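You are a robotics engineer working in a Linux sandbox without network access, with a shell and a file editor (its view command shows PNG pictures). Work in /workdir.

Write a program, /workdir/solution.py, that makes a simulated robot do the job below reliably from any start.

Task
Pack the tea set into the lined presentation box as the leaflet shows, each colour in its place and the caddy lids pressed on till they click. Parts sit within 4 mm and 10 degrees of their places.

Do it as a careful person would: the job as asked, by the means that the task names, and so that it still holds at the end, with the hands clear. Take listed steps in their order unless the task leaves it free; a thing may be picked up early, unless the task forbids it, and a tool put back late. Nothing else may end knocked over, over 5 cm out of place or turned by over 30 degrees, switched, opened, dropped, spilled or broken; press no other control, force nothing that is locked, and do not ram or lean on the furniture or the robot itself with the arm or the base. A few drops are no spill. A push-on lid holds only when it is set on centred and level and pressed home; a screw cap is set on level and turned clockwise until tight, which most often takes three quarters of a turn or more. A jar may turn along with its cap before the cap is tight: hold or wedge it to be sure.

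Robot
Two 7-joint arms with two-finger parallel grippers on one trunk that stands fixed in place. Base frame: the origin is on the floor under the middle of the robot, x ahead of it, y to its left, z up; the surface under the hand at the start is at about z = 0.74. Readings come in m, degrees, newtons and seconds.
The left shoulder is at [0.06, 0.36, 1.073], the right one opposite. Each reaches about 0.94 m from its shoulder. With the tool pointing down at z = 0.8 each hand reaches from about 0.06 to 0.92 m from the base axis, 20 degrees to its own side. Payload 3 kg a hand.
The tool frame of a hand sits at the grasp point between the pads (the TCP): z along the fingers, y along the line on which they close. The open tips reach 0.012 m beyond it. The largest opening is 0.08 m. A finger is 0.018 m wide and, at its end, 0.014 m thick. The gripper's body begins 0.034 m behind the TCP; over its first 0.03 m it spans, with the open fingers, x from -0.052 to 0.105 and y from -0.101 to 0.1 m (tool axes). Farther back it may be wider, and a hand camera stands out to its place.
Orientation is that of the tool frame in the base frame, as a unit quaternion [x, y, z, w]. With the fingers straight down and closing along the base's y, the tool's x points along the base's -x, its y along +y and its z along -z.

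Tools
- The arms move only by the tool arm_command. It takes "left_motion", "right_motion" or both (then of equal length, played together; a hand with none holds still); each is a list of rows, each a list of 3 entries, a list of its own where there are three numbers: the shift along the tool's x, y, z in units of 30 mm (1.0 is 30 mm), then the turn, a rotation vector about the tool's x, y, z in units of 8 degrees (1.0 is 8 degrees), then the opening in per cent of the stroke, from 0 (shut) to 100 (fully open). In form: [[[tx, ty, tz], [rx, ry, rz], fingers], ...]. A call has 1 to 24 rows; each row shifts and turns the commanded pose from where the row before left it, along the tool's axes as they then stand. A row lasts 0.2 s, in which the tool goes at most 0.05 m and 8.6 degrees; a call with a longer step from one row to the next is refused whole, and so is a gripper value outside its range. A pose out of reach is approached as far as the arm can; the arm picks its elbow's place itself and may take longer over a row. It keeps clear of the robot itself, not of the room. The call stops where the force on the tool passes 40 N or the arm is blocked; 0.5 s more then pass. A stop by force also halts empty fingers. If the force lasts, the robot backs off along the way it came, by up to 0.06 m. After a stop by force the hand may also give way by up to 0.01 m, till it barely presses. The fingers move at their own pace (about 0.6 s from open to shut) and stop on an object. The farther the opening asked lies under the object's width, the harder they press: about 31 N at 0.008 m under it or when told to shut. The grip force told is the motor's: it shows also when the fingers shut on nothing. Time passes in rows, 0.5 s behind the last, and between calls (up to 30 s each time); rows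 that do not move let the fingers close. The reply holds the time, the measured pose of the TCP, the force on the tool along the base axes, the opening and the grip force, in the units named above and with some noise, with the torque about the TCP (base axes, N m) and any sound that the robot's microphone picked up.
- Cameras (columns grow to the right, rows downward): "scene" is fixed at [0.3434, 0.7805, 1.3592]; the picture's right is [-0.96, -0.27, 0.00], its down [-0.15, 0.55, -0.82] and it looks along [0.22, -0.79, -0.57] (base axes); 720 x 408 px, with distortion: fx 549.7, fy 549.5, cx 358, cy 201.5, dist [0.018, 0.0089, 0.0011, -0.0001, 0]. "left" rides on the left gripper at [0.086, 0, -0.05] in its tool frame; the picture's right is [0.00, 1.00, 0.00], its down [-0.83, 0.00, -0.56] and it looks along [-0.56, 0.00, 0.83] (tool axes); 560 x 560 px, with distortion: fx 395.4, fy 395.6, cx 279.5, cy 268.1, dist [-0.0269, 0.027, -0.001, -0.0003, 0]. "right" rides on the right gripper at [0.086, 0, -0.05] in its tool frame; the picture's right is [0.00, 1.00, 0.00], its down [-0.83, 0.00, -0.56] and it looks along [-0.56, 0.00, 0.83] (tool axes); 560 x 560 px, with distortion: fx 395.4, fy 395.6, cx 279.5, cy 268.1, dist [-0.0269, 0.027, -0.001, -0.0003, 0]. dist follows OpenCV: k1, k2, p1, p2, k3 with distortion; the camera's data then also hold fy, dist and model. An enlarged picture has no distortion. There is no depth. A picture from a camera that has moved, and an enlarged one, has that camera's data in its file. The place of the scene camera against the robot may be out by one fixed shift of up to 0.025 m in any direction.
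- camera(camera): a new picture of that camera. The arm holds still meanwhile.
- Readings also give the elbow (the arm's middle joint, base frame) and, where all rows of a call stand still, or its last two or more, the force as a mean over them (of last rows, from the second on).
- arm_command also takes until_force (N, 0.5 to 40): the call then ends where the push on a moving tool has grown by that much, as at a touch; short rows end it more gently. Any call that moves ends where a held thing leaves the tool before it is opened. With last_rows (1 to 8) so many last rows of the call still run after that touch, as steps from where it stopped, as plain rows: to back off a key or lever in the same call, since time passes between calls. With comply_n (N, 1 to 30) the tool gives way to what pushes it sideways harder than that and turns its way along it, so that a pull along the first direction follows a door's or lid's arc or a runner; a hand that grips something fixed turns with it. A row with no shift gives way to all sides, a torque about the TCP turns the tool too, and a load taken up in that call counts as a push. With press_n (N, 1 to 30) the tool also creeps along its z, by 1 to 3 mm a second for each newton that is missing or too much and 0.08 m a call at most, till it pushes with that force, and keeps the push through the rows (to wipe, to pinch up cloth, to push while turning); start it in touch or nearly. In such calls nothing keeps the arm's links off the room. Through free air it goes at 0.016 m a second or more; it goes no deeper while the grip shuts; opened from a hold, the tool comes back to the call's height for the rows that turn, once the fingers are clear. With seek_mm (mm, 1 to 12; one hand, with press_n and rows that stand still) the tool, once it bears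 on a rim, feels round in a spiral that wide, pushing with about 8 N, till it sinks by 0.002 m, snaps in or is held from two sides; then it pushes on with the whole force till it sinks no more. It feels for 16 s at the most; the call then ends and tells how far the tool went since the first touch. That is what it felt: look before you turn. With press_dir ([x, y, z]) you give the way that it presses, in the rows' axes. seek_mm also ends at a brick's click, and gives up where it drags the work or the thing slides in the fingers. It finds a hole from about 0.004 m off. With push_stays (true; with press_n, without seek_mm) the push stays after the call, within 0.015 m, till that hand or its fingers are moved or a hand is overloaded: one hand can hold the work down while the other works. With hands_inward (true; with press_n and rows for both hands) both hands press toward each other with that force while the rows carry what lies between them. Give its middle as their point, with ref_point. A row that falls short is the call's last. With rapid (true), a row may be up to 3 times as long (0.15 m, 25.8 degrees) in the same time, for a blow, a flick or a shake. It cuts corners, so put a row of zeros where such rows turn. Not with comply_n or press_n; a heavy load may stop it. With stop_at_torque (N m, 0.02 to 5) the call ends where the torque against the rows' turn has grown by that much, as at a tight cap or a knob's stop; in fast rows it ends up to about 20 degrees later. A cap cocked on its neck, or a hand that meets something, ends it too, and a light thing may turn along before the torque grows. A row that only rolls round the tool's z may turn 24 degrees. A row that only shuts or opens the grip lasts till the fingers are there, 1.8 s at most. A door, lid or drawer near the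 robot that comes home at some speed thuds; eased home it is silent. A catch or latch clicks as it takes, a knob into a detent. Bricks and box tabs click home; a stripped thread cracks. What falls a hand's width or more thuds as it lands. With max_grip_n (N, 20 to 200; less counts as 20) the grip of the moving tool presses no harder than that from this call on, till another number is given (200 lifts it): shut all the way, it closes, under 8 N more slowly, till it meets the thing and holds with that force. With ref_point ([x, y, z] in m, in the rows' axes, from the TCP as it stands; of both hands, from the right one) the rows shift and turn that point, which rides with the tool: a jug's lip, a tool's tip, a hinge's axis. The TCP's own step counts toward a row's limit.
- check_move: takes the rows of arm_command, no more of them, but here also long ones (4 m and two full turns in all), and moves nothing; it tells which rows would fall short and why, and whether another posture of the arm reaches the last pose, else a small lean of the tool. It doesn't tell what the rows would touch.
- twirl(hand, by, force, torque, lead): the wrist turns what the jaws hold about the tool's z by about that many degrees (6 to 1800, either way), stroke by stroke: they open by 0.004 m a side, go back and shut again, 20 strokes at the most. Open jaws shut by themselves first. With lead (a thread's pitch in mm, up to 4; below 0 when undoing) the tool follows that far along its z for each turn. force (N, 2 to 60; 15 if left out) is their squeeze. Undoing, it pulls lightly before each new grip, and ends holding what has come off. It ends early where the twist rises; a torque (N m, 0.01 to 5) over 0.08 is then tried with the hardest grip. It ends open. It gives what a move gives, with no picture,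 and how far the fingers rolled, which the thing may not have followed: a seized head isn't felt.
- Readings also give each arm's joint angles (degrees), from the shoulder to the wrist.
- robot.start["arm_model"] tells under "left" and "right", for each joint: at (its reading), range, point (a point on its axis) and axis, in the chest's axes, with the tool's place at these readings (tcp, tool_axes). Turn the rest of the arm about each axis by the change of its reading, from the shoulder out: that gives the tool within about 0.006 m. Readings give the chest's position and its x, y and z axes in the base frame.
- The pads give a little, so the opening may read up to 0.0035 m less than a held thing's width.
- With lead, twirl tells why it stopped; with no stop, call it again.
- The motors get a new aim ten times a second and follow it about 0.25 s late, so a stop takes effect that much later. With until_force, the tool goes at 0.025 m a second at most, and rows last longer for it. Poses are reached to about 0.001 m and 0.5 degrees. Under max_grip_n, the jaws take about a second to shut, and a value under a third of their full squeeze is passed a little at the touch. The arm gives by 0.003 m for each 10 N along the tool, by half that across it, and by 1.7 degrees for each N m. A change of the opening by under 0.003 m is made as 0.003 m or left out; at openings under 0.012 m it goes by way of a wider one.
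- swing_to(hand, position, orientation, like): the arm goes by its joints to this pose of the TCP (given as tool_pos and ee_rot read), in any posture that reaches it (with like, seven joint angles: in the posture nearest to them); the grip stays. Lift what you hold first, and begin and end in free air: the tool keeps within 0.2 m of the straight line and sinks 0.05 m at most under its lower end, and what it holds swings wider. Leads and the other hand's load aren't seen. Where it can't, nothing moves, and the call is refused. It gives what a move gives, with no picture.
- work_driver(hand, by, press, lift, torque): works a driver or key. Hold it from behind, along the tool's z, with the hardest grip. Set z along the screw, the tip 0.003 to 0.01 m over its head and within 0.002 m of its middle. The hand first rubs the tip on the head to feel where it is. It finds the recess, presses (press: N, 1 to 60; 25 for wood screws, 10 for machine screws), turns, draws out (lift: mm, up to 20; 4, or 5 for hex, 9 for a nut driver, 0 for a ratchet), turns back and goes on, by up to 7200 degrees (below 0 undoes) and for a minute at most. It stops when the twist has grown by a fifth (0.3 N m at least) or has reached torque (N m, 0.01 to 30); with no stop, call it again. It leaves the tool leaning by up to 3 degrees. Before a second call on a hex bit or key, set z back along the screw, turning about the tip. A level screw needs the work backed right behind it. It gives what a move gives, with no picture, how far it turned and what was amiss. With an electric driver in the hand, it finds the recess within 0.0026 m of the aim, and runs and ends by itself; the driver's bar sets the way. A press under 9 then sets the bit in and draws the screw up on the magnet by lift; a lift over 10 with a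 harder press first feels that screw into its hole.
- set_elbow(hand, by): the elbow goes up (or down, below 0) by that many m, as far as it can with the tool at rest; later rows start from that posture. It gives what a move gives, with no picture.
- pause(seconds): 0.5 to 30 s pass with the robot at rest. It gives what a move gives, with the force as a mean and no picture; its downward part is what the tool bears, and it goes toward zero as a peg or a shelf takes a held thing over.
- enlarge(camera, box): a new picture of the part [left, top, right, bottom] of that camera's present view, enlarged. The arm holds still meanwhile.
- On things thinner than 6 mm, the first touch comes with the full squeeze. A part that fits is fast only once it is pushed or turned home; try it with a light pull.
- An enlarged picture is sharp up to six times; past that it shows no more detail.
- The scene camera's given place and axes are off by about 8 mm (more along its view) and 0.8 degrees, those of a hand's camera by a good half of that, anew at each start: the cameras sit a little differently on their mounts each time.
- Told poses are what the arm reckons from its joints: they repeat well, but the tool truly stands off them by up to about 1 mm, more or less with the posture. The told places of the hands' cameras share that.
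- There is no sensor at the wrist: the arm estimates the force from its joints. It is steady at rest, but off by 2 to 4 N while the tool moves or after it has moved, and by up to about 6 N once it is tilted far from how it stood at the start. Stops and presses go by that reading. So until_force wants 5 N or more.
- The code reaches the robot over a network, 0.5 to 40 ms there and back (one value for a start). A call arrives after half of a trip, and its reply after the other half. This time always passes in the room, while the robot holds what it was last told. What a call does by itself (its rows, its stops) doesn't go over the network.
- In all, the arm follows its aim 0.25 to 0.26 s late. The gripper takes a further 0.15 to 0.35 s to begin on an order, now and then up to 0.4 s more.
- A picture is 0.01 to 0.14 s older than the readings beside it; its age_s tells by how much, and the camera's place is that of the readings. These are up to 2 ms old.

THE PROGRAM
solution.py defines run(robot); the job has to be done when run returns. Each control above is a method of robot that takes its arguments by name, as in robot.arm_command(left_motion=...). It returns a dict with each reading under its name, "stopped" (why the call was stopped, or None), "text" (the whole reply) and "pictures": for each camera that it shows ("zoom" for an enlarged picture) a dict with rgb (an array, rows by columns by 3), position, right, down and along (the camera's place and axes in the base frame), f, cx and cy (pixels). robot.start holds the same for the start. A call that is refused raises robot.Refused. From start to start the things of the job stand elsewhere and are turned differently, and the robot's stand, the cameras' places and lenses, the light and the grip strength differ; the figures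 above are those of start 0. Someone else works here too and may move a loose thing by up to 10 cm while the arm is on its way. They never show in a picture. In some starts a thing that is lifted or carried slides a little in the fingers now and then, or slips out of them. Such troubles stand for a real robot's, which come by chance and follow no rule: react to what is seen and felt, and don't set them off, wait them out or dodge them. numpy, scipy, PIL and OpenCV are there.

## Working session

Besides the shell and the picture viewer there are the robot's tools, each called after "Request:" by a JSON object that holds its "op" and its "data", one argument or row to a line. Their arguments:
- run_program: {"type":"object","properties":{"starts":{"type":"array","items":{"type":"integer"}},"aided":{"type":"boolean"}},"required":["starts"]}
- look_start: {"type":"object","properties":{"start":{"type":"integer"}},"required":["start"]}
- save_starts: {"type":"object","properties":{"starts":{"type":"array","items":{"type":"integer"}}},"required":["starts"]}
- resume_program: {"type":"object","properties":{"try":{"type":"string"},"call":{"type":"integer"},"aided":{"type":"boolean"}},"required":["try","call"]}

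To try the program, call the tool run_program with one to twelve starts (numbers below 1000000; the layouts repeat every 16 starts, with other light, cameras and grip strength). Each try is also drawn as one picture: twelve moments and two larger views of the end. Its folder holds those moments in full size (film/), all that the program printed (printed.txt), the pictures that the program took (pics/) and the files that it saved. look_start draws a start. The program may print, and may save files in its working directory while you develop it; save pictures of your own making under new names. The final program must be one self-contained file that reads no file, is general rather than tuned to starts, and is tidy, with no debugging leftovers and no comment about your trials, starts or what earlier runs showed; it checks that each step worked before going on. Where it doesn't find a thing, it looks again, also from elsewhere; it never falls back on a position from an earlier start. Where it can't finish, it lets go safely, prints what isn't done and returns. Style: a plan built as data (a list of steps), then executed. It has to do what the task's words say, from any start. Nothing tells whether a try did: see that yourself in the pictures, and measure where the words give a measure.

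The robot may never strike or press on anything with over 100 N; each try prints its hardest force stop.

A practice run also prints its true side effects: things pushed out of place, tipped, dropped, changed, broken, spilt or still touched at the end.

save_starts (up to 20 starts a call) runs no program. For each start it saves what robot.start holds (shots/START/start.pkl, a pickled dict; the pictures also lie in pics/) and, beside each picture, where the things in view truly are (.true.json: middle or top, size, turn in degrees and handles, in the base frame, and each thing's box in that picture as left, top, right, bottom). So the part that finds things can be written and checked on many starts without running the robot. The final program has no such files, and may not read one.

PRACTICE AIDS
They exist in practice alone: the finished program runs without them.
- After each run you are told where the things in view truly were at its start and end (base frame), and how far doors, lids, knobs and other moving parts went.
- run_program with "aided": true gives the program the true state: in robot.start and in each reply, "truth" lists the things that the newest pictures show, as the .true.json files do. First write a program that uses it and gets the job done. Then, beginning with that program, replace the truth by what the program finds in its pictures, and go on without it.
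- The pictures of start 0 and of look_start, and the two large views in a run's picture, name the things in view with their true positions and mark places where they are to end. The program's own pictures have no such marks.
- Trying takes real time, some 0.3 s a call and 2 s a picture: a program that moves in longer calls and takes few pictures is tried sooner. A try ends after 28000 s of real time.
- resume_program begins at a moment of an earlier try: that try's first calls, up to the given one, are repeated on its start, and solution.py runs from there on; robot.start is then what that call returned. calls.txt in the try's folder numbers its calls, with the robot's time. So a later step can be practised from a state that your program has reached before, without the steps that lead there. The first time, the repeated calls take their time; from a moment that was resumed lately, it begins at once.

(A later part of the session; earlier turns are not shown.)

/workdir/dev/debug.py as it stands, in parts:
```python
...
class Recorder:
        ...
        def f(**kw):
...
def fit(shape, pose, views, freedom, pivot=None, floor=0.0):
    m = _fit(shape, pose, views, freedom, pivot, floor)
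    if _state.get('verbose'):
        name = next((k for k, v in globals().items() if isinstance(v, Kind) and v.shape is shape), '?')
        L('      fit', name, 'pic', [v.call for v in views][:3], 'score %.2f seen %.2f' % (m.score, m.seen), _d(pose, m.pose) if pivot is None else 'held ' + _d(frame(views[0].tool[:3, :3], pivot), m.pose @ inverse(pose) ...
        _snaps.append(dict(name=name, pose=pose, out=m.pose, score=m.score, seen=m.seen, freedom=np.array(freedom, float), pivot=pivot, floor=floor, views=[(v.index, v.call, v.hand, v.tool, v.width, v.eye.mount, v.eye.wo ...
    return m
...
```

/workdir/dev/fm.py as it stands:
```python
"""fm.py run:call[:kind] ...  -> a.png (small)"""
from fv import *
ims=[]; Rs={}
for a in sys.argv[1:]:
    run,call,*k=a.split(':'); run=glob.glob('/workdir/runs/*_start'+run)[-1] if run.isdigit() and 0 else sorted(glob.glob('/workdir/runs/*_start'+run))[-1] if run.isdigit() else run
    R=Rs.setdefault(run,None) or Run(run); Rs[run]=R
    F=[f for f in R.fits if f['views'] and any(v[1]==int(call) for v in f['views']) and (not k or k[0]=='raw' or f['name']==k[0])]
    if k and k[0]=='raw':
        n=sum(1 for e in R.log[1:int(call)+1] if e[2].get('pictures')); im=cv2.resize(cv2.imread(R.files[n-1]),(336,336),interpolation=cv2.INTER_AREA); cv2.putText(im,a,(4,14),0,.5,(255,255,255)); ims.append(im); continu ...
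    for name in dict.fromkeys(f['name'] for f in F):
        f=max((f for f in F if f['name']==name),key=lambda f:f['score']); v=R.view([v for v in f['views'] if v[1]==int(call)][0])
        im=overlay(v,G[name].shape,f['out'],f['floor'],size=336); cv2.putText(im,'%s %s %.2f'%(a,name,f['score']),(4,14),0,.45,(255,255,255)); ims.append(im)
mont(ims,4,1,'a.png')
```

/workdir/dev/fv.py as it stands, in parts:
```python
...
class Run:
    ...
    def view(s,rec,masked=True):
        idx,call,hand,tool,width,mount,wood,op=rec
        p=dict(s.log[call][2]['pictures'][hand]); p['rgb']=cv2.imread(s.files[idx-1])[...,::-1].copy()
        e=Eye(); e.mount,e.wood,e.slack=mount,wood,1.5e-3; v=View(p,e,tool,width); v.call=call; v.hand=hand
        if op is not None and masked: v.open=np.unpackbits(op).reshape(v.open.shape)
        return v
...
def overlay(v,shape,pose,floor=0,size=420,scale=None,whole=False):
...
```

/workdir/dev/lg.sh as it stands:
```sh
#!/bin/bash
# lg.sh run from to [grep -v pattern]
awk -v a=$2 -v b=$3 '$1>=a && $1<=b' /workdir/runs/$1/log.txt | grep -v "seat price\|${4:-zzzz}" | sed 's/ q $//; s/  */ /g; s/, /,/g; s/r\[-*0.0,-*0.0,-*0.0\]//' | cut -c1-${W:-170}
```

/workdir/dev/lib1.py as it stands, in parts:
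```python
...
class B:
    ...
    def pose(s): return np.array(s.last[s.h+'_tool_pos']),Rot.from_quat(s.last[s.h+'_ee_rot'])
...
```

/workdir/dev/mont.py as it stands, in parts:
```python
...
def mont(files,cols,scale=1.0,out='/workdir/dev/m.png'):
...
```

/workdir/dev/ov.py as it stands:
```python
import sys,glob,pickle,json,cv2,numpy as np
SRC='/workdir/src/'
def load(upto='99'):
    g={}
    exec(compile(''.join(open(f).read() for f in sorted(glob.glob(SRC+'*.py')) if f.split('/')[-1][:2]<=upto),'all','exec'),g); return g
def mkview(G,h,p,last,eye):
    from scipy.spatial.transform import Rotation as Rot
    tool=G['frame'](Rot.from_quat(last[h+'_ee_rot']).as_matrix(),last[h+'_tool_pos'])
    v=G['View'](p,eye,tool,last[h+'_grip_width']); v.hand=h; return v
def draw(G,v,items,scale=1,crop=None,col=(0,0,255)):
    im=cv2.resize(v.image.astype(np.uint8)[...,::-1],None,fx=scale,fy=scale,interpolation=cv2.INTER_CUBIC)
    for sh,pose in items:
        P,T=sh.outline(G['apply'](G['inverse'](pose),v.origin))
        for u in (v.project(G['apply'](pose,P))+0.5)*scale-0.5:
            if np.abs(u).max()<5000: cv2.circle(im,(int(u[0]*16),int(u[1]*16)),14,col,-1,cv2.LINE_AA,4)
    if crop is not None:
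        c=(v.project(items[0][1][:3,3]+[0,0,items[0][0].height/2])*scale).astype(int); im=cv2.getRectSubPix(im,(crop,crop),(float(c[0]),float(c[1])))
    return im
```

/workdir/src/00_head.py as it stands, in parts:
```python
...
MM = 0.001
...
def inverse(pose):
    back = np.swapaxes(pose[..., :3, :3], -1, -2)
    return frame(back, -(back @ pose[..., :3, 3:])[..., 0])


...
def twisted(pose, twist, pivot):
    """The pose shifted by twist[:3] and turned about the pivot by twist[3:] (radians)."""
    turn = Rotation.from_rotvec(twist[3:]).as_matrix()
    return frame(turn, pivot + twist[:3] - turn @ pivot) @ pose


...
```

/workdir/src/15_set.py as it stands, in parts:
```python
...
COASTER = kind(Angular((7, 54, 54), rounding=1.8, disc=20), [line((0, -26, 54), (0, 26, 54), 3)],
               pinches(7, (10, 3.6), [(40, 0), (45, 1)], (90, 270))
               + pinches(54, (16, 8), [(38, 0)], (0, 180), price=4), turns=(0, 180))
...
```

```bash
cd /workdir/dev && W=130 ./lg.sh 019_start41 335 383 | awk '!/fit/ || !seen[$1 $4]++ || ($1>=381 && /COASTER/)' | grep -v "fit \(CUP\|CADDY\|STRAI\|POT\)" | sed 's/ q \[.*//' | head -70
```

```text
 335 637.9 r move n5 z 87.1 err [0.2,-0.3,-0.7] 0.0deg w 6.5 F [1.1,-1.7,-0.6]
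 336 640.9 r move n12 z 104.2 err [0.4,0.4,-0.3] 0.4deg w 6.5 F [0.7,-0.5,1.4]
 337 640.9 fit COASTER pic [337] score 0.74 seen 0.59 held d[-0.5,0.1,0.5] r[-0.0,0.2,0.0]
 337 640.9 fit BOX pic [337] score 0.95 seen 0.12 d[-0.2,-0.9,0.4] r[0.0,0.0,0.1]
 338 642.7 r feel n6 z 82.5 err [-0.2,0.5,-0.4] 0.3deg w 6.5 F [-0.2,-2.2,1.9]
 339 644.7 r feel n12 STOP z 76.0 err [0.1,-0.5,15.6] 0.3deg w 6.5 F [-0.4,-0.8,1.2]
 340 646.2 r move n5 z 104.3 err [-0.3,-0.2,-0.6] 0.1deg w 6.5 F [0.3,-1.1,-0.1]
 341 648.2 r move n7 z 104.8 err [0.3,0.5,-0.1] 0.4deg w 6.5 F [-0.6,-1.7,0.9]
 342 648.2 fit COASTER pic [342] score 0.68 seen 0.58 held d[0.9,0.1,0.7] r[-0.0,-1.6,-0.0]
 342 648.2 fit BOX pic [342] score 0.93 seen 0.14 d[0.0,0.2,0.1] 
 343 651.9 r feel n6 z 83.2 err [0.5,-0.5,-0.1] 0.3deg w 6.5 F [0.5,-1.5,2.0]
 344 653.9 r feel n12 STOP z 76.0 err [0.4,0.6,15.2] 0.3deg w 6.5 F [-1.5,-1.6,1.6]
 345 671.0 TEXT the right tool went since the first touch: [0.0048,0.0007,-0.0098]
 345 671.0 r feel n1 z 65.8 err [4.9,0.8,-10.2] 2.0deg w 6.5 F [-6.1,2.7,7.9]
 346 672.6 r move n1 z 66.0 err [0.0,-0.1,0.2] 0.0deg w 8.9 F [0.5,-0.9,-0.2]
 347 674.7 r move n8 z 131.7 err [0.9,-2.9,-4.3] 0.5deg w 8.9 F [0.5,-0.8,0.3]
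 348 675.8 r move n3 z 136.1 err [0.6,-0.2,0.1] 0.5deg w 8.9 F [0.6,-2.1,0.2]
 349 675.8 fit COASTER pic [349] score 0.57 seen 1.00 d[0.2,-0.6,0.0] r[0.0,-2.1,0.2]
 349 675.8 == CHOOSE coaster 1 left direct price 13.4 [0.713,-0.22,0.805] [-188.0,-33.0,-0.0] open 17.0 0.4s
 351 682.9 r move n28 z 340.3 err [1.3,-0.5,0.3] 0.6deg w 8.9 F [0.5,-1.1,0.3]
 353 689.7 l move n29 z 134.8 err [-6.6,-3.0,-0.2] 0.7deg w 17.3 F [-2.2,-0.5,-0.6]
 354 690.8 l move n3 z 135.0 err [0.5,-0.0,0.0] 0.3deg w 17.3 F [-1.1,-0.8,-1.7]
 355 690.8 fit COASTER pic [355] score 0.95 seen 1.00 d[0.1,-0.1,0.0] r[0.0,0.0,0.4]
 355 690.8 final coaster 1 left direct price 12.2 [0.713,-0.22,0.805] [-187.0,-33.0,0.0] open 17.0 0.3s
 356 693.6 l feel n10 z 91.1 err [-0.5,0.0,0.1] 0.5deg w 17.3 F [-1.9,-1.2,-0.3]
 357 696.1 l feel n10 z 65.6 err [0.0,0.3,0.6] 0.2deg w 17.3 F [-1.0,-1.1,-1.7]
 358 697.2 l move n1 z 65.7 err [0.0,0.0,0.1] 0.0deg w 6.2 F [-1.0,-1.0,-1.5]
 359 698.7 l move n5 z 95.6 err [0.2,-0.3,-0.1] 0.2deg w 6.2 F [-2.1,-1.6,-0.4]
 360 700.3 TEXT left hand out of reach,approached as far as the arm can: row 1
 362 709.4 l move n39 z 112.3 err [-1.0,-0.4,0.2] 0.4deg w 6.2 F [1.0,0.6,0.5]
 363 709.4 fit COASTER pic [363] score 0.96 seen 0.67 held d[-0.7,-0.7,-0.2] r[0.1,-0.3,-0.2]
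 363 709.4 fit BOX pic [363] score 0.60 seen 0.18 d[-1.7,1.8,-0.7] r[0.0,0.0,1.5]
 364 711.1 l feel n6 z 90.6 err [-0.1,0.5,0.3] 0.5deg w 6.2 F [0.4,0.0,0.3]
 365 713.0 l feel n12 STOP z 84.8 err [0.4,-0.6,17.0] 0.3deg w 6.2 F [0.5,-0.8,1.0]
 366 714.5 l move n5 z 112.4 err [-0.8,-0.2,0.1] 0.2deg w 6.2 F [-0.4,-0.6,-2.0]
 367 716.5 l move n7 z 111.7 err [0.6,0.5,-0.6] 0.3deg w 6.2 F [0.5,0.1,0.3]
 368 716.5 fit COASTER pic [368] score 0.95 seen 0.67 held d[-0.1,0.0,0.1] r[-0.1,-0.2,0.2]
 368 716.5 fit BOX pic [368] score 0.39 seen 0.17 d[-0.3,0.4,-1.6] r[0.0,0.0,0.5]
 369 719.0 l move n9 z 112.4 err [-0.4,-0.8,-0.1] 0.3deg w 6.2 F [1.3,-0.3,0.6]
 370 719.0 fit COASTER pic [370] score 0.92 seen 0.66 held d[-0.4,0.1,-0.4] r[-0.1,0.2,0.2]
 370 719.0 fit BOX pic [370] score 0.98 seen 0.14 d[0.1,0.0,-0.1] 
 371 720.9 l feel n6 z 90.9 err [0.7,0.5,0.8] 0.3deg w 6.2 F [-0.6,0.2,0.1]
 372 724.2 l feel n13 STOP z 70.7 err [-0.7,-0.5,3.1] 0.2deg w 6.2 F [0.2,1.1,-0.2]
 373 725.4 l move n1 z 70.7 err [0.0,0.1,0.0] 0.0deg w 10.1 F [0.3,0.9,-0.6]
 374 727.5 l move n8 z 140.5 err [-0.4,0.7,-0.2] 0.0deg w 10.1 F [-0.4,-0.3,0.6]
 375 727.5 fit COASTER pic [375] score 0.97 seen 0.90 d[0.4,-0.7,0.0] r[-0.0,0.2,0.2]
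 376 729.1 l move n5 z 243.3 err [-0.4,-0.4,0.1] 0.3deg w 79.7 F [0.3,0.2,0.0]
 378 732.2 l move n13 z 243.4 err [0.0,-0.3,0.2] 0.4deg w 79.7 F [-0.1,-1.5,-0.7]
 380 735.8 l move n15 z 243.6 err [-0.4,0.4,0.5] 0.2deg w 79.7 F [-1.1,-0.2,0.0]
 381 735.8 fit BOX pic [377,379,381] score 0.99 seen 0.82 d[0.0,0.2,-0.0] 
 381 735.8 STOCK 0s table 0.74 lost [] box [0.6391,0.103,0.74]
 381 735.8 fit SCOOP pic [377,379,381] score 0.98 seen 2.83 d[-0.7,0.7,0.0] r[0.0,0.0,-0.1]
 381 735.8 fit COASTER pic [377,379,381] score 0.89 seen 3.00 d[0.5,-0.8,0.0] r[0.0,-0.3,0.5]
 381 735.8 fit COASTER pic [377,379,381] score 0.90 seen 3.00 d[0.5,-0.8,-3.2] r[0.0,-0.3,0.5]
 381 735.8 fit COASTER pic [377,379,381] score 0.93 seen 2.90 d[0.0,0.5,0.0] r[-0.0,4.7,0.1]
 381 735.8 fit COASTER pic [377,379,381] score 0.93 seen 2.90 d[0.1,0.5,-2.9] r[-0.0,4.7,0.1]
 381 735.8 fit COASTER pic [377,379,381] score 0.92 seen 2.53 d[-0.1,0.2,0.0] r[0.0,0.6,-0.3]
 381 735.8 fit COASTER pic [377,379,381] score 0.92 seen 2.53 d[-0.1,0.2,-3.1] r[0.0,0.5,-0.3]
 381 735.8 fit COASTER pic [377,379,381] score 0.46 seen 2.81 d[-0.7,0.5,0.0] r[0.0,-3.7,-0.9]
 381 735.8 fit COASTER pic [377,379,381] score 0.54 seen 2.75 d[-0.5,0.2,2.1] r[-0.0,-0.7,-1.0]
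 383 744.2 l move n31 z 339.8 err [0.2,-0.5,-0.2] 0.4deg w 79.7 F [-0.7,-0.3,0.7]
 383 744.2 END real 815 cpu 64
```

```bash
cd /workdir/dev && W=130 ./lg.sh 019_start39 258 284 | awk '!/fit/ || !seen[$1 $4]++' | grep -v "fit \(CUP\|CADDY\|STRAI\|POT\)" | sed 's/ q \[.*//' | head -50
```

```text
 258 501.7 == CHOOSE coaster 1 right direct price 5.9 [0.675,-0.384,0.797] [9.0,-0.0,0.0] open 10.6 2.8s
 259 509.6 r move n22 z 126.1 err [0.8,-0.1,-0.9] 0.3deg w 11.0 F [0.1,1.7,-0.5]
 260 509.6 fit COASTER pic [260] score 0.93 seen 1.00 d[-0.5,0.2,0.0] r[0.0,0.0,-0.1]
 260 509.6 final coaster 1 right direct price 3.5 [0.675,-0.384,0.797] [8.0,-0.0,0.0] open 10.6 0.1s
 261 512.2 r feel n10 z 83.2 err [0.1,0.8,0.2] 0.3deg w 11.0 F [0.2,0.2,0.2]
 262 514.8 r feel n10 z 57.4 err [0.0,-0.1,0.4] 0.5deg w 11.0 F [-0.6,-1.5,0.3]
 263 515.9 r move n1 z 57.2 err [0.0,0.0,-0.2] 0.0deg w 6.4 F [-0.6,-1.5,0.3]
 264 517.4 r move n5 z 87.3 err [-0.6,-0.2,0.1] 0.0deg w 6.4 F [-0.4,-1.2,-1.9]
 265 520.8 r move n14 z 104.1 err [0.8,0.1,-0.1] 0.4deg w 6.4 F [-1.1,-0.5,0.4]
 266 520.8 fit COASTER pic [266] score 0.60 seen 0.52 held d[-0.3,0.6,-0.5] r[0.0,0.7,0.2]
 266 520.8 fit BOX pic [266] score 0.99 seen 0.17 d[0.1,0.7,0.3] 
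 267 522.6 r feel n5 z 87.6 err [0.4,0.8,0.2] 0.3deg w 6.4 F [0.1,-1.4,-0.7]
 268 525.2 r feel n12 STOP z 75.0 err [0.6,-0.4,10.1] 0.2deg w 6.4 F [-0.1,-0.3,0.3]
 269 526.8 r move n5 z 109.3 err [-1.3,-0.4,-0.1] 0.0deg w 6.4 F [-0.7,-0.4,0.1]
 270 528.7 r move n7 z 109.3 err [0.5,-0.6,-0.1] 0.3deg w 6.4 F [-1.2,0.8,-1.4]
 271 528.7 fit COASTER pic [271] score 0.71 seen 0.55 held d[-0.5,-0.3,-0.5] r[0.0,1.3,-0.1]
 271 528.7 fit BOX pic [271] score 1.00 seen 0.20 d[0.2,0.2,0.2] 
 272 532.1 r feel n6 z 87.2 err [0.2,0.2,0.4] 0.4deg w 6.4 F [0.0,-0.2,0.5]
 273 534.7 r feel n12 STOP z 74.8 err [0.1,-0.0,10.5] 0.3deg w 6.4 F [-0.8,0.3,-0.6]
 274 551.9 TEXT the right tool went since the first touch: [-0.003,-0.0016,-0.0096]
 274 551.9 r feel n1 z 64.9 err [-2.5,-1.7,-9.9] 0.7deg w 6.6 F [4.4,-7.5,10.9]
 275 553.4 r move n1 z 65.0 err [0.0,-0.3,0.1] 0.1deg w 19.4 F [-0.2,0.6,1.0]
 276 555.6 r move n8 z 130.2 err [-3.8,2.7,-4.8] 0.7deg w 19.4 F [-0.4,1.0,-0.3]
 277 556.7 r move n3 z 134.7 err [0.5,0.0,-0.3] 0.0deg w 19.4 F [-1.3,-1.1,-1.0]
 278 556.7 fit COASTER pic [278] score 0.43 seen 1.00 d[-0.5,0.3,0.0] r[-0.0,-4.7,0.3]
 279 558.4 r move n5 z 145.0 err [-0.4,-0.5,-0.2] 0.3deg w 80.1 F [-0.9,1.4,1.8]
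 281 561.6 r move n13 z 145.5 err [0.5,1.0,0.3] 0.2deg w 80.1 F [1.4,0.2,-1.2]
 283 564.8 r move n13 z 144.9 err [-0.4,-0.6,-0.1] 0.2deg w 80.1 F [-0.2,1.3,-0.5]
 284 564.8 fit BOX pic [280,282,284] score 0.50 seen 1.05 d[3.8,2.1,0.7] r[0.0,0.0,-0.4]
 284 564.8 fit COASTER pic [280,282,284] score 0.40 seen 3.00 d[-0.3,0.4,0.0] r[0.0,-4.0,0.4]
 284 564.8 !! TROUBLE the coaster 1 does not sit right
```

```bash
cd /workdir/dev && export OMP_NUM_THREADS=1 OPENBLAS_NUM_THREADS=1 && grep -h "fit COASTER.*held" /workdir/runs/01[89]_start*/log.txt | awk '!seen[$1 $2]++ {print $8}' | sort | uniq -c | awk '{printf "%s:%s ",$2,$1}'; echo; W=130 ./lg.sh 019_start41 329 335 | sed 's/ q \[.*//'; python3 fm.py 41:337:COASTER 41:342:COASTER 39:266:COASTER 39:271:COASTER 41:337:raw 41:349:COASTER 39:266:raw 41:363:COASTER
```

```text
0.40:1 0.49:1 0.55:1 0.57:3 0.60:1 0.68:2 0.71:1 0.72:1 0.73:2 0.74:1 0.75:1 0.76:2 0.78:1 0.79:2 0.80:1 0.81:3 0.82:2 0.85:4 0.86:11 0.87:14 0.88:10 0.89:11 0.90:7 0.91:7 0.92:8 0.93:1 0.95:2 0.96:1 0.97:2 
 329 626.4 fit COASTER pic [329] score 0.92 seen 1.00 d[0.4,0.4,0.0] r[0.0,0.6,0.2]
 329 626.4 fit COASTER pic [329] score 0.92 seen 1.00 d[0.4,0.4,-2.2] r[-0.0,0.0,0.2]
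 329 626.4 == CHOOSE coaster 4 right direct price 2.3 [0.723,-0.146,0.797] [172.0,-0.0,0.0] open 17.0 0.3s
 330 630.1 r move n14 z 126.3 err [-0.0,0.0,-0.7] 0.4deg w 17.3 F [-0.9,0.4,1.1]
 331 630.1 fit COASTER pic [331] score 0.89 seen 1.00 d[0.3,1.3,0.0] r[0.0,0.0,-0.3]
 331 630.1 final coaster 4 right direct price 1.5 [0.722,-0.146,0.797] [172.0,-0.0,0.0] open 17.0 0.2s
 332 632.8 r feel n10 z 83.5 err [0.3,-0.3,0.5] 0.4deg w 17.3 F [-0.6,-0.5,0.8]
 333 635.3 r feel n10 z 57.8 err [-0.7,0.2,0.8] 0.3deg w 17.3 F [-0.2,-1.2,2.0]
 334 636.4 r move n1 z 57.8 err [0.1,0.1,0.0] 0.0deg w 6.5 F [0.0,-1.0,2.2]
 335 637.9 r move n5 z 87.1 err [0.2,-0.3,-0.7] 0.0deg w 6.5 F [1.1,-1.7,-0.6]
```

View /workdir/dev/a.png

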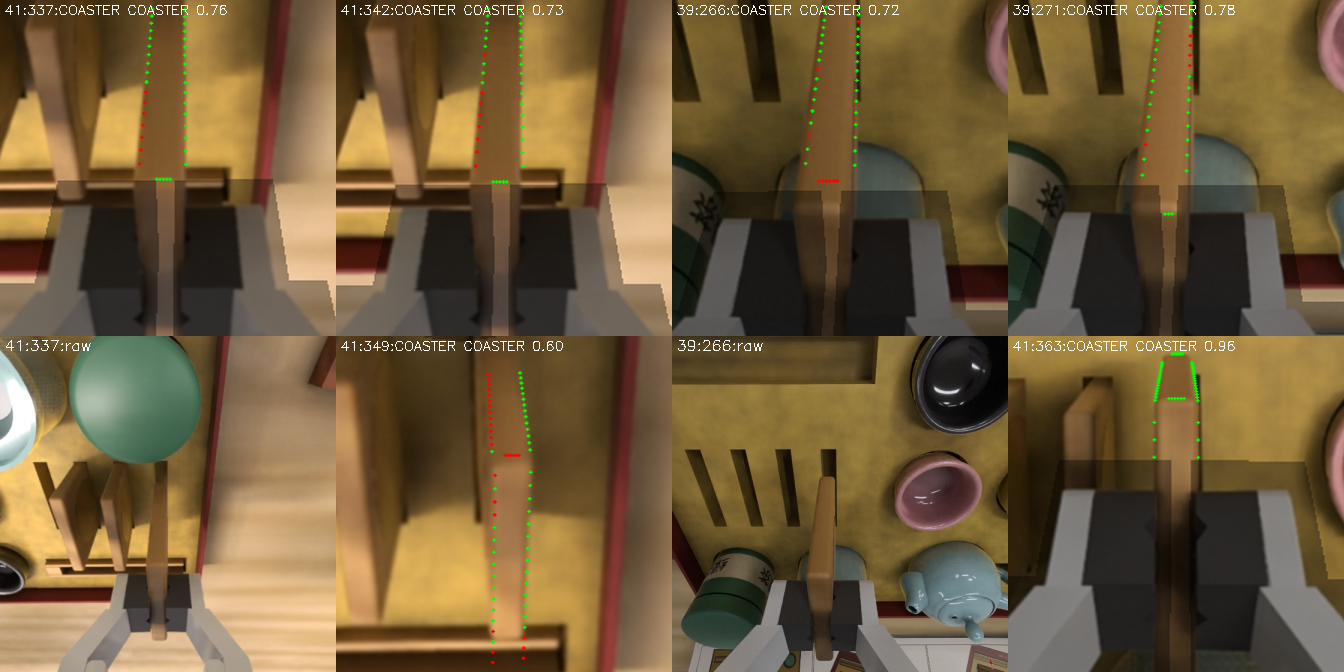

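```bash
cd /workdir/dev && export OMP_NUM_THREADS=1 OPENBLAS_NUM_THREADS=1 && cat > h4.py <<'E'
from fv import *
ims=[]
for run,call in (('019_start41',337),('019_start39',266),('019_start42',None)):
    R=Run(run); F=[f for f in R.fits if f['name']=='COASTER' and f['pivot'] is not None and (call is None or f['views'][0][1]==call)]; f=F[0]; v=R.view(f['views'][0])
    T=v.tool; res=[]
    for x,z,r in itertools.product(range(-8,9,2),range(-4,9,2),range(-12,13,3)):
        p=twisted(f['pose'],np.r_[T[:3,0]*x*MM+T[:3,2]*z*MM,np.radians(r)*T[:3,1]],T[:3,3])
        m=fit(COASTER.shape,p,[v],f['freedom']*.5,T[:3,3]); d=inverse(T)@m.pose@inverse(f['pose'])@T
        res.append((round(m.score,2),(d[:3,3]*1e3).round(1).tolist(),np.degrees(Rotation.from_matrix(d[:3,:3]).as_rotvec()).round(1).tolist(),m.pose))
    res.sort(key=lambda r:-r[0]); print(run); [print(r[:3]) for r in res[:6]]
    for p in (f['pose'],res[0][3]):
        im=overlay(v,COASTER.shape,p,size=900,whole=True)[300:,380:560]; ims.append(im)
mont(ims,6,1,'a.png')
E
python3 h4.py
```

```text
019_start41
(0.85, [2.2, 0.1, -0.4], [0.0, -0.6, 0.1])
(0.85, [2.5, 0.1, -0.6], [0.0, -0.6, 0.1])
(0.81, [4.1, 0.1, -3.4], [0.0, -3.5, 0.0])
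(0.81, [4.0, 0.1, -3.2], [0.0, -3.5, 0.0])
(0.8, [1.5, 0.1, -0.8], [-0.0, 1.0, 0.1])
(0.8, [1.7, 0.1, -0.9], [-0.0, 0.9, 0.1])
019_start39
(0.81, [3.7, 0.7, -2.0], [0.0, 0.7, 0.4])
(0.8, [-1.7, 0.7, 2.1], [-0.0, 0.7, 0.3])
(0.79, [0.3, 0.7, -0.1], [-0.0, -0.5, 0.3])
(0.78, [-3.5, 0.7, -3.3], [-0.0, 9.6, 0.3])
(0.78, [-3.4, 0.7, -3.4], [-0.0, 9.6, 0.3])
(0.77, [5.3, 0.8, -4.1], [0.0, -0.8, 0.4])
019_start42
(0.97, [0.2, 0.3, -0.7], [0.0, 0.9, 0.1])
(0.96, [-0.1, 0.3, -0.5], [-0.0, 1.0, 0.1])
(0.96, [0.1, 0.3, -0.6], [-0.0, 0.9, 0.1])
(0.96, [0.9, 0.3, -0.2], [0.0, -0.6, 0.1])
(0.93, [-2.2, 0.3, -2.2], [-0.0, 6.4, 0.1])
(0.93, [-2.0, 0.4, -2.4], [-0.0, 6.6, 0.1])
```

View /workdir/dev/a.png

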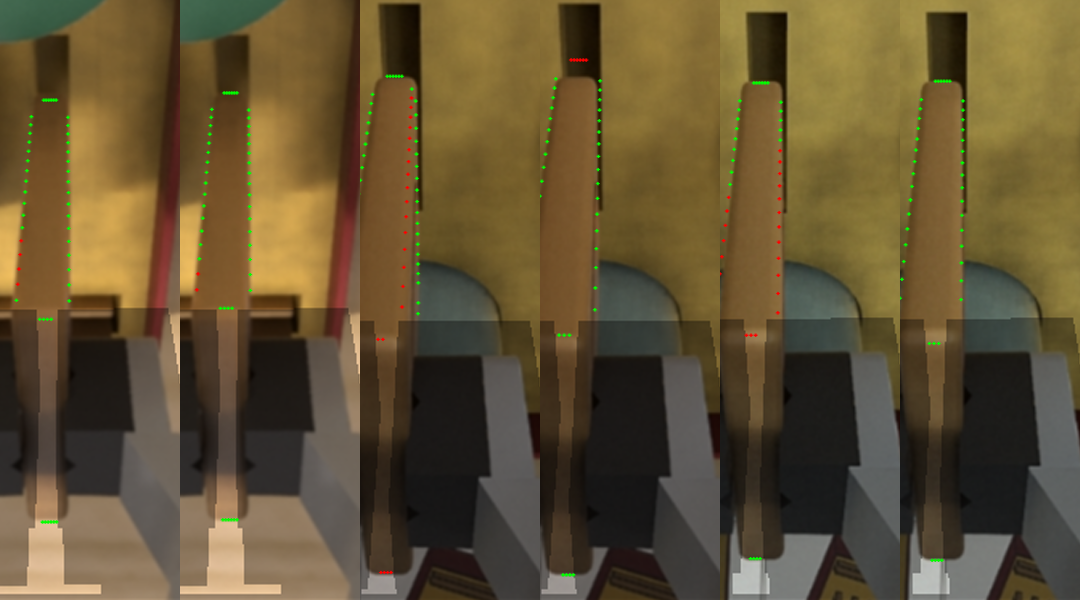

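```bash
cd /workdir/dev && f(){ W=130 ./lg.sh 019_start$1 $2 $3 | awk '!/fit/ || !seen[$1 $4]++' | grep -v "fit \(CUP\|CADDY\|STRAI\|POT\|COAS\)" | sed 's/ q \[.*//; s/ F \[.*//'; }; grep "fit SCOOP\|seat \|final scoop\|STOP\|TROUBLE" /workdir/runs/019_start40/log.txt | awk '$1>=322 && $1<=336' | awk '!/fit/ || !seen[$1 $4]++' | sed 's/  */ /g' | cut -c1-120; echo;  grep "fit SCOOP\|seat \|final scoop\|STOP\|TROUBLE" /workdir/runs/019_start52/log.txt | awk '$1>=380 && $1<=403' | awk '!/fit/ || !seen[$1 $4]++' | sed 's/  */ /g' | cut -c1-120; echo; f 67 324 360
```

```text
 323 614.3 fit SCOOP pic [323] score 0.84 seen 1.00 d[2.1, -1.0, 0.0] r[0.0, 0.0, -0.4]
 323 614.3 final scoop right direct price 1.7 [0.373, -0.002, 0.763] [70.0, -0.0, 0.0] open 30.0 0.1s
 327 622.2 seat price 4.4 open 22.0 drop 4.5
 329 624.9 fit SCOOP pic [329] score 0.78 seen 0.60 held d[0.9, -0.1, -0.2] r[-0.0, 0.4, 0.1]
 329 624.9 seat price 2.0 open 22.0 drop 4.5
 332 630.7 seat price 2.0 open 22.0 drop 4.5
 334 632.2 fit SCOOP pic [334] score 0.73 seen 0.55 held d[-1.1, 0.7, -2.4] r[-0.0, 2.9, -0.6]
 334 632.2 seat None
 334 632.2 seat None
 334 632.2 !! TROUBLE the scoop did not go in
 336 634.2 fit SCOOP pic [336] score 0.69 seen 0.56 held d[-1.1, 0.3, 0.1] r[-0.0, -0.1, -0.1]

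 383 729.3 seat price 3.9 open 9.4 drop 0.0
 385 732.3 seat price 1.3 open 9.4 drop 0.0
 393 746.3 fit SCOOP pic [393] score 0.94 seen 1.00 d[-0.7, 0.5, 0.0] r[0.0, 0.0, 1.2]
 393 746.3 final scoop right direct price 9.9 [0.852, -0.19, 0.765] [86.0, 21.0, -0.0] open 30.0 0.5s
 398 756.0 seat price 6.7 open 22.0 drop 4.5
 401 760.5 fit SCOOP pic [401] score 0.94 seen 0.51 held d[0.3, 0.1, -1.0] r[-0.1, 0.8, -0.2]
 401 760.5 seat None
 401 760.5 seat None
 401 760.5 !! TROUBLE the scoop did not go in
 403 762.3 fit SCOOP pic [403] score 0.97 seen 0.47 held d[0.3, -0.1, -0.4] r[-0.1, 0.1, -0.1]

 324 626.8 == CHOOSE scoop right RELAY price 29.5 [0.941,-0.373,0.77] [168.0,-35.0,0.0] open 0.0 rough 0.5s
 326 635.2 r move n32 z 100.2 err [-0.8,-0.4,0.2] 0.1deg w 0.0
 327 635.2 fit SCOOP pic [327] score 0.86 seen 0.83 d[0.0,0.6,0.0] 
 328 637.1 r move n6 z 59.4 err [-0.2,-0.2,-0.6] 0.2deg w 0.0
 329 638.6 r feel n5 z 40.1 err [0.4,-0.1,0.1] 0.2deg w 0.0
 330 642.0 r feel n15 STOP z 32.5 err [1.5,-0.2,5.5] 0.7deg w 0.0
 331 646.5 r feel n20 z 31.9 err [-0.1,-0.3,-0.6] 0.0deg w 0.0
 332 648.7 r move n8 z 101.1 err [-0.4,-0.8,-0.8] 0.0deg w 0.0
 333 648.7 fit SCOOP pic [333] score 0.10 seen 0.98 d[-1.4,-4.4,0.0] r[0.0,0.0,2.5]
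 334 650.8 r move n7 z 243.8 err [-0.5,-0.2,0.7] 0.4deg w 80.0
 337 657.2 r move n26 z 227.1 err [0.0,-1.2,0.5] 0.4deg w 80.0
 339 659.4 r move n8 z 232.0 err [-0.1,0.1,-0.4] 0.3deg w 80.0
 340 659.4 fit BOX pic [335,338,340] score 0.98 seen 0.05 d[-0.0,0.0,-0.3] 
 340 659.4 fit SCOOP pic [335,338,340] score 0.22 seen 3.00 d[1.6,-4.4,0.0] r[0.0,0.0,4.4]
 340 659.4 STOCK 1s table 0.74 lost [] box [0.6699,-0.0474,0.7402]
 340 659.4 == CHOOSE scoop right RELAY price 26.3 [0.921,-0.37,0.77] [168.0,-30.0,-0.0] open 0.0 rough 0.6s
 342 668.6 r move n31 z 99.4 err [-0.2,-0.3,-0.5] 0.3deg w 0.0
 343 668.6 fit SCOOP pic [343] score 0.59 seen 1.00 d[0.7,-1.2,0.0] r[0.0,0.0,0.6]
 344 671.1 r move n9 z 60.2 err [-0.0,0.3,0.3] 0.2deg w 0.0
 345 672.6 r feel n5 z 39.8 err [0.4,0.3,-0.1] 0.2deg w 0.0
 346 675.5 r feel n14 STOP z 32.4 err [0.1,-0.4,5.5] 0.5deg w 0.0
 347 680.3 r feel n21 z 30.9 err [-0.5,0.7,-1.5] 0.2deg w 0.0
 348 682.4 r move n8 z 101.3 err [-0.5,-0.2,0.4] 0.1deg w 0.0
 349 682.4 fit SCOOP pic [349] score 0.08 seen 1.00 d[-0.2,0.4,0.0] r[0.0,0.0,-0.1]
 350 684.5 r move n7 z 243.0 err [1.4,0.5,-0.1] 0.3deg w 79.6
 353 690.9 r move n26 z 227.4 err [-0.5,-0.2,0.8] 0.6deg w 79.6
 355 693.1 r move n8 z 235.9 err [-0.6,1.0,-0.1] 0.4deg w 79.6
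 356 693.1 fit BOX pic [351,354,356] score 0.97 seen 0.04 d[-0.0,-0.7,1.5] 
 356 693.1 fit SCOOP pic [351,354,356] score 0.12 seen 3.00 d[1.6,-2.7,0.0] r[0.0,0.0,-2.4]
 356 693.1 STOCK 1s table 0.74 lost [] box [0.6699,-0.0474,0.7402]
 356 693.1 == CHOOSE scoop right RELAY price 27.9 [0.913,-0.369,0.77] [168.0,-30.0,0.0] open 0.0 rough 1.3s
 358 705.7 r move n44 z 99.9 err [1.0,-0.6,0.0] 0.4deg w 0.0
 359 705.7 fit SCOOP pic [359] score 0.43 seen 1.00 d[0.9,0.2,0.0] r[0.0,0.0,0.4]
 359 705.7 !! TROUBLE the scoop is not where it was
 360 707.1 r move n4 z 119.3 err [-0.2,-0.1,-0.7] 0.0deg w 0.0
```

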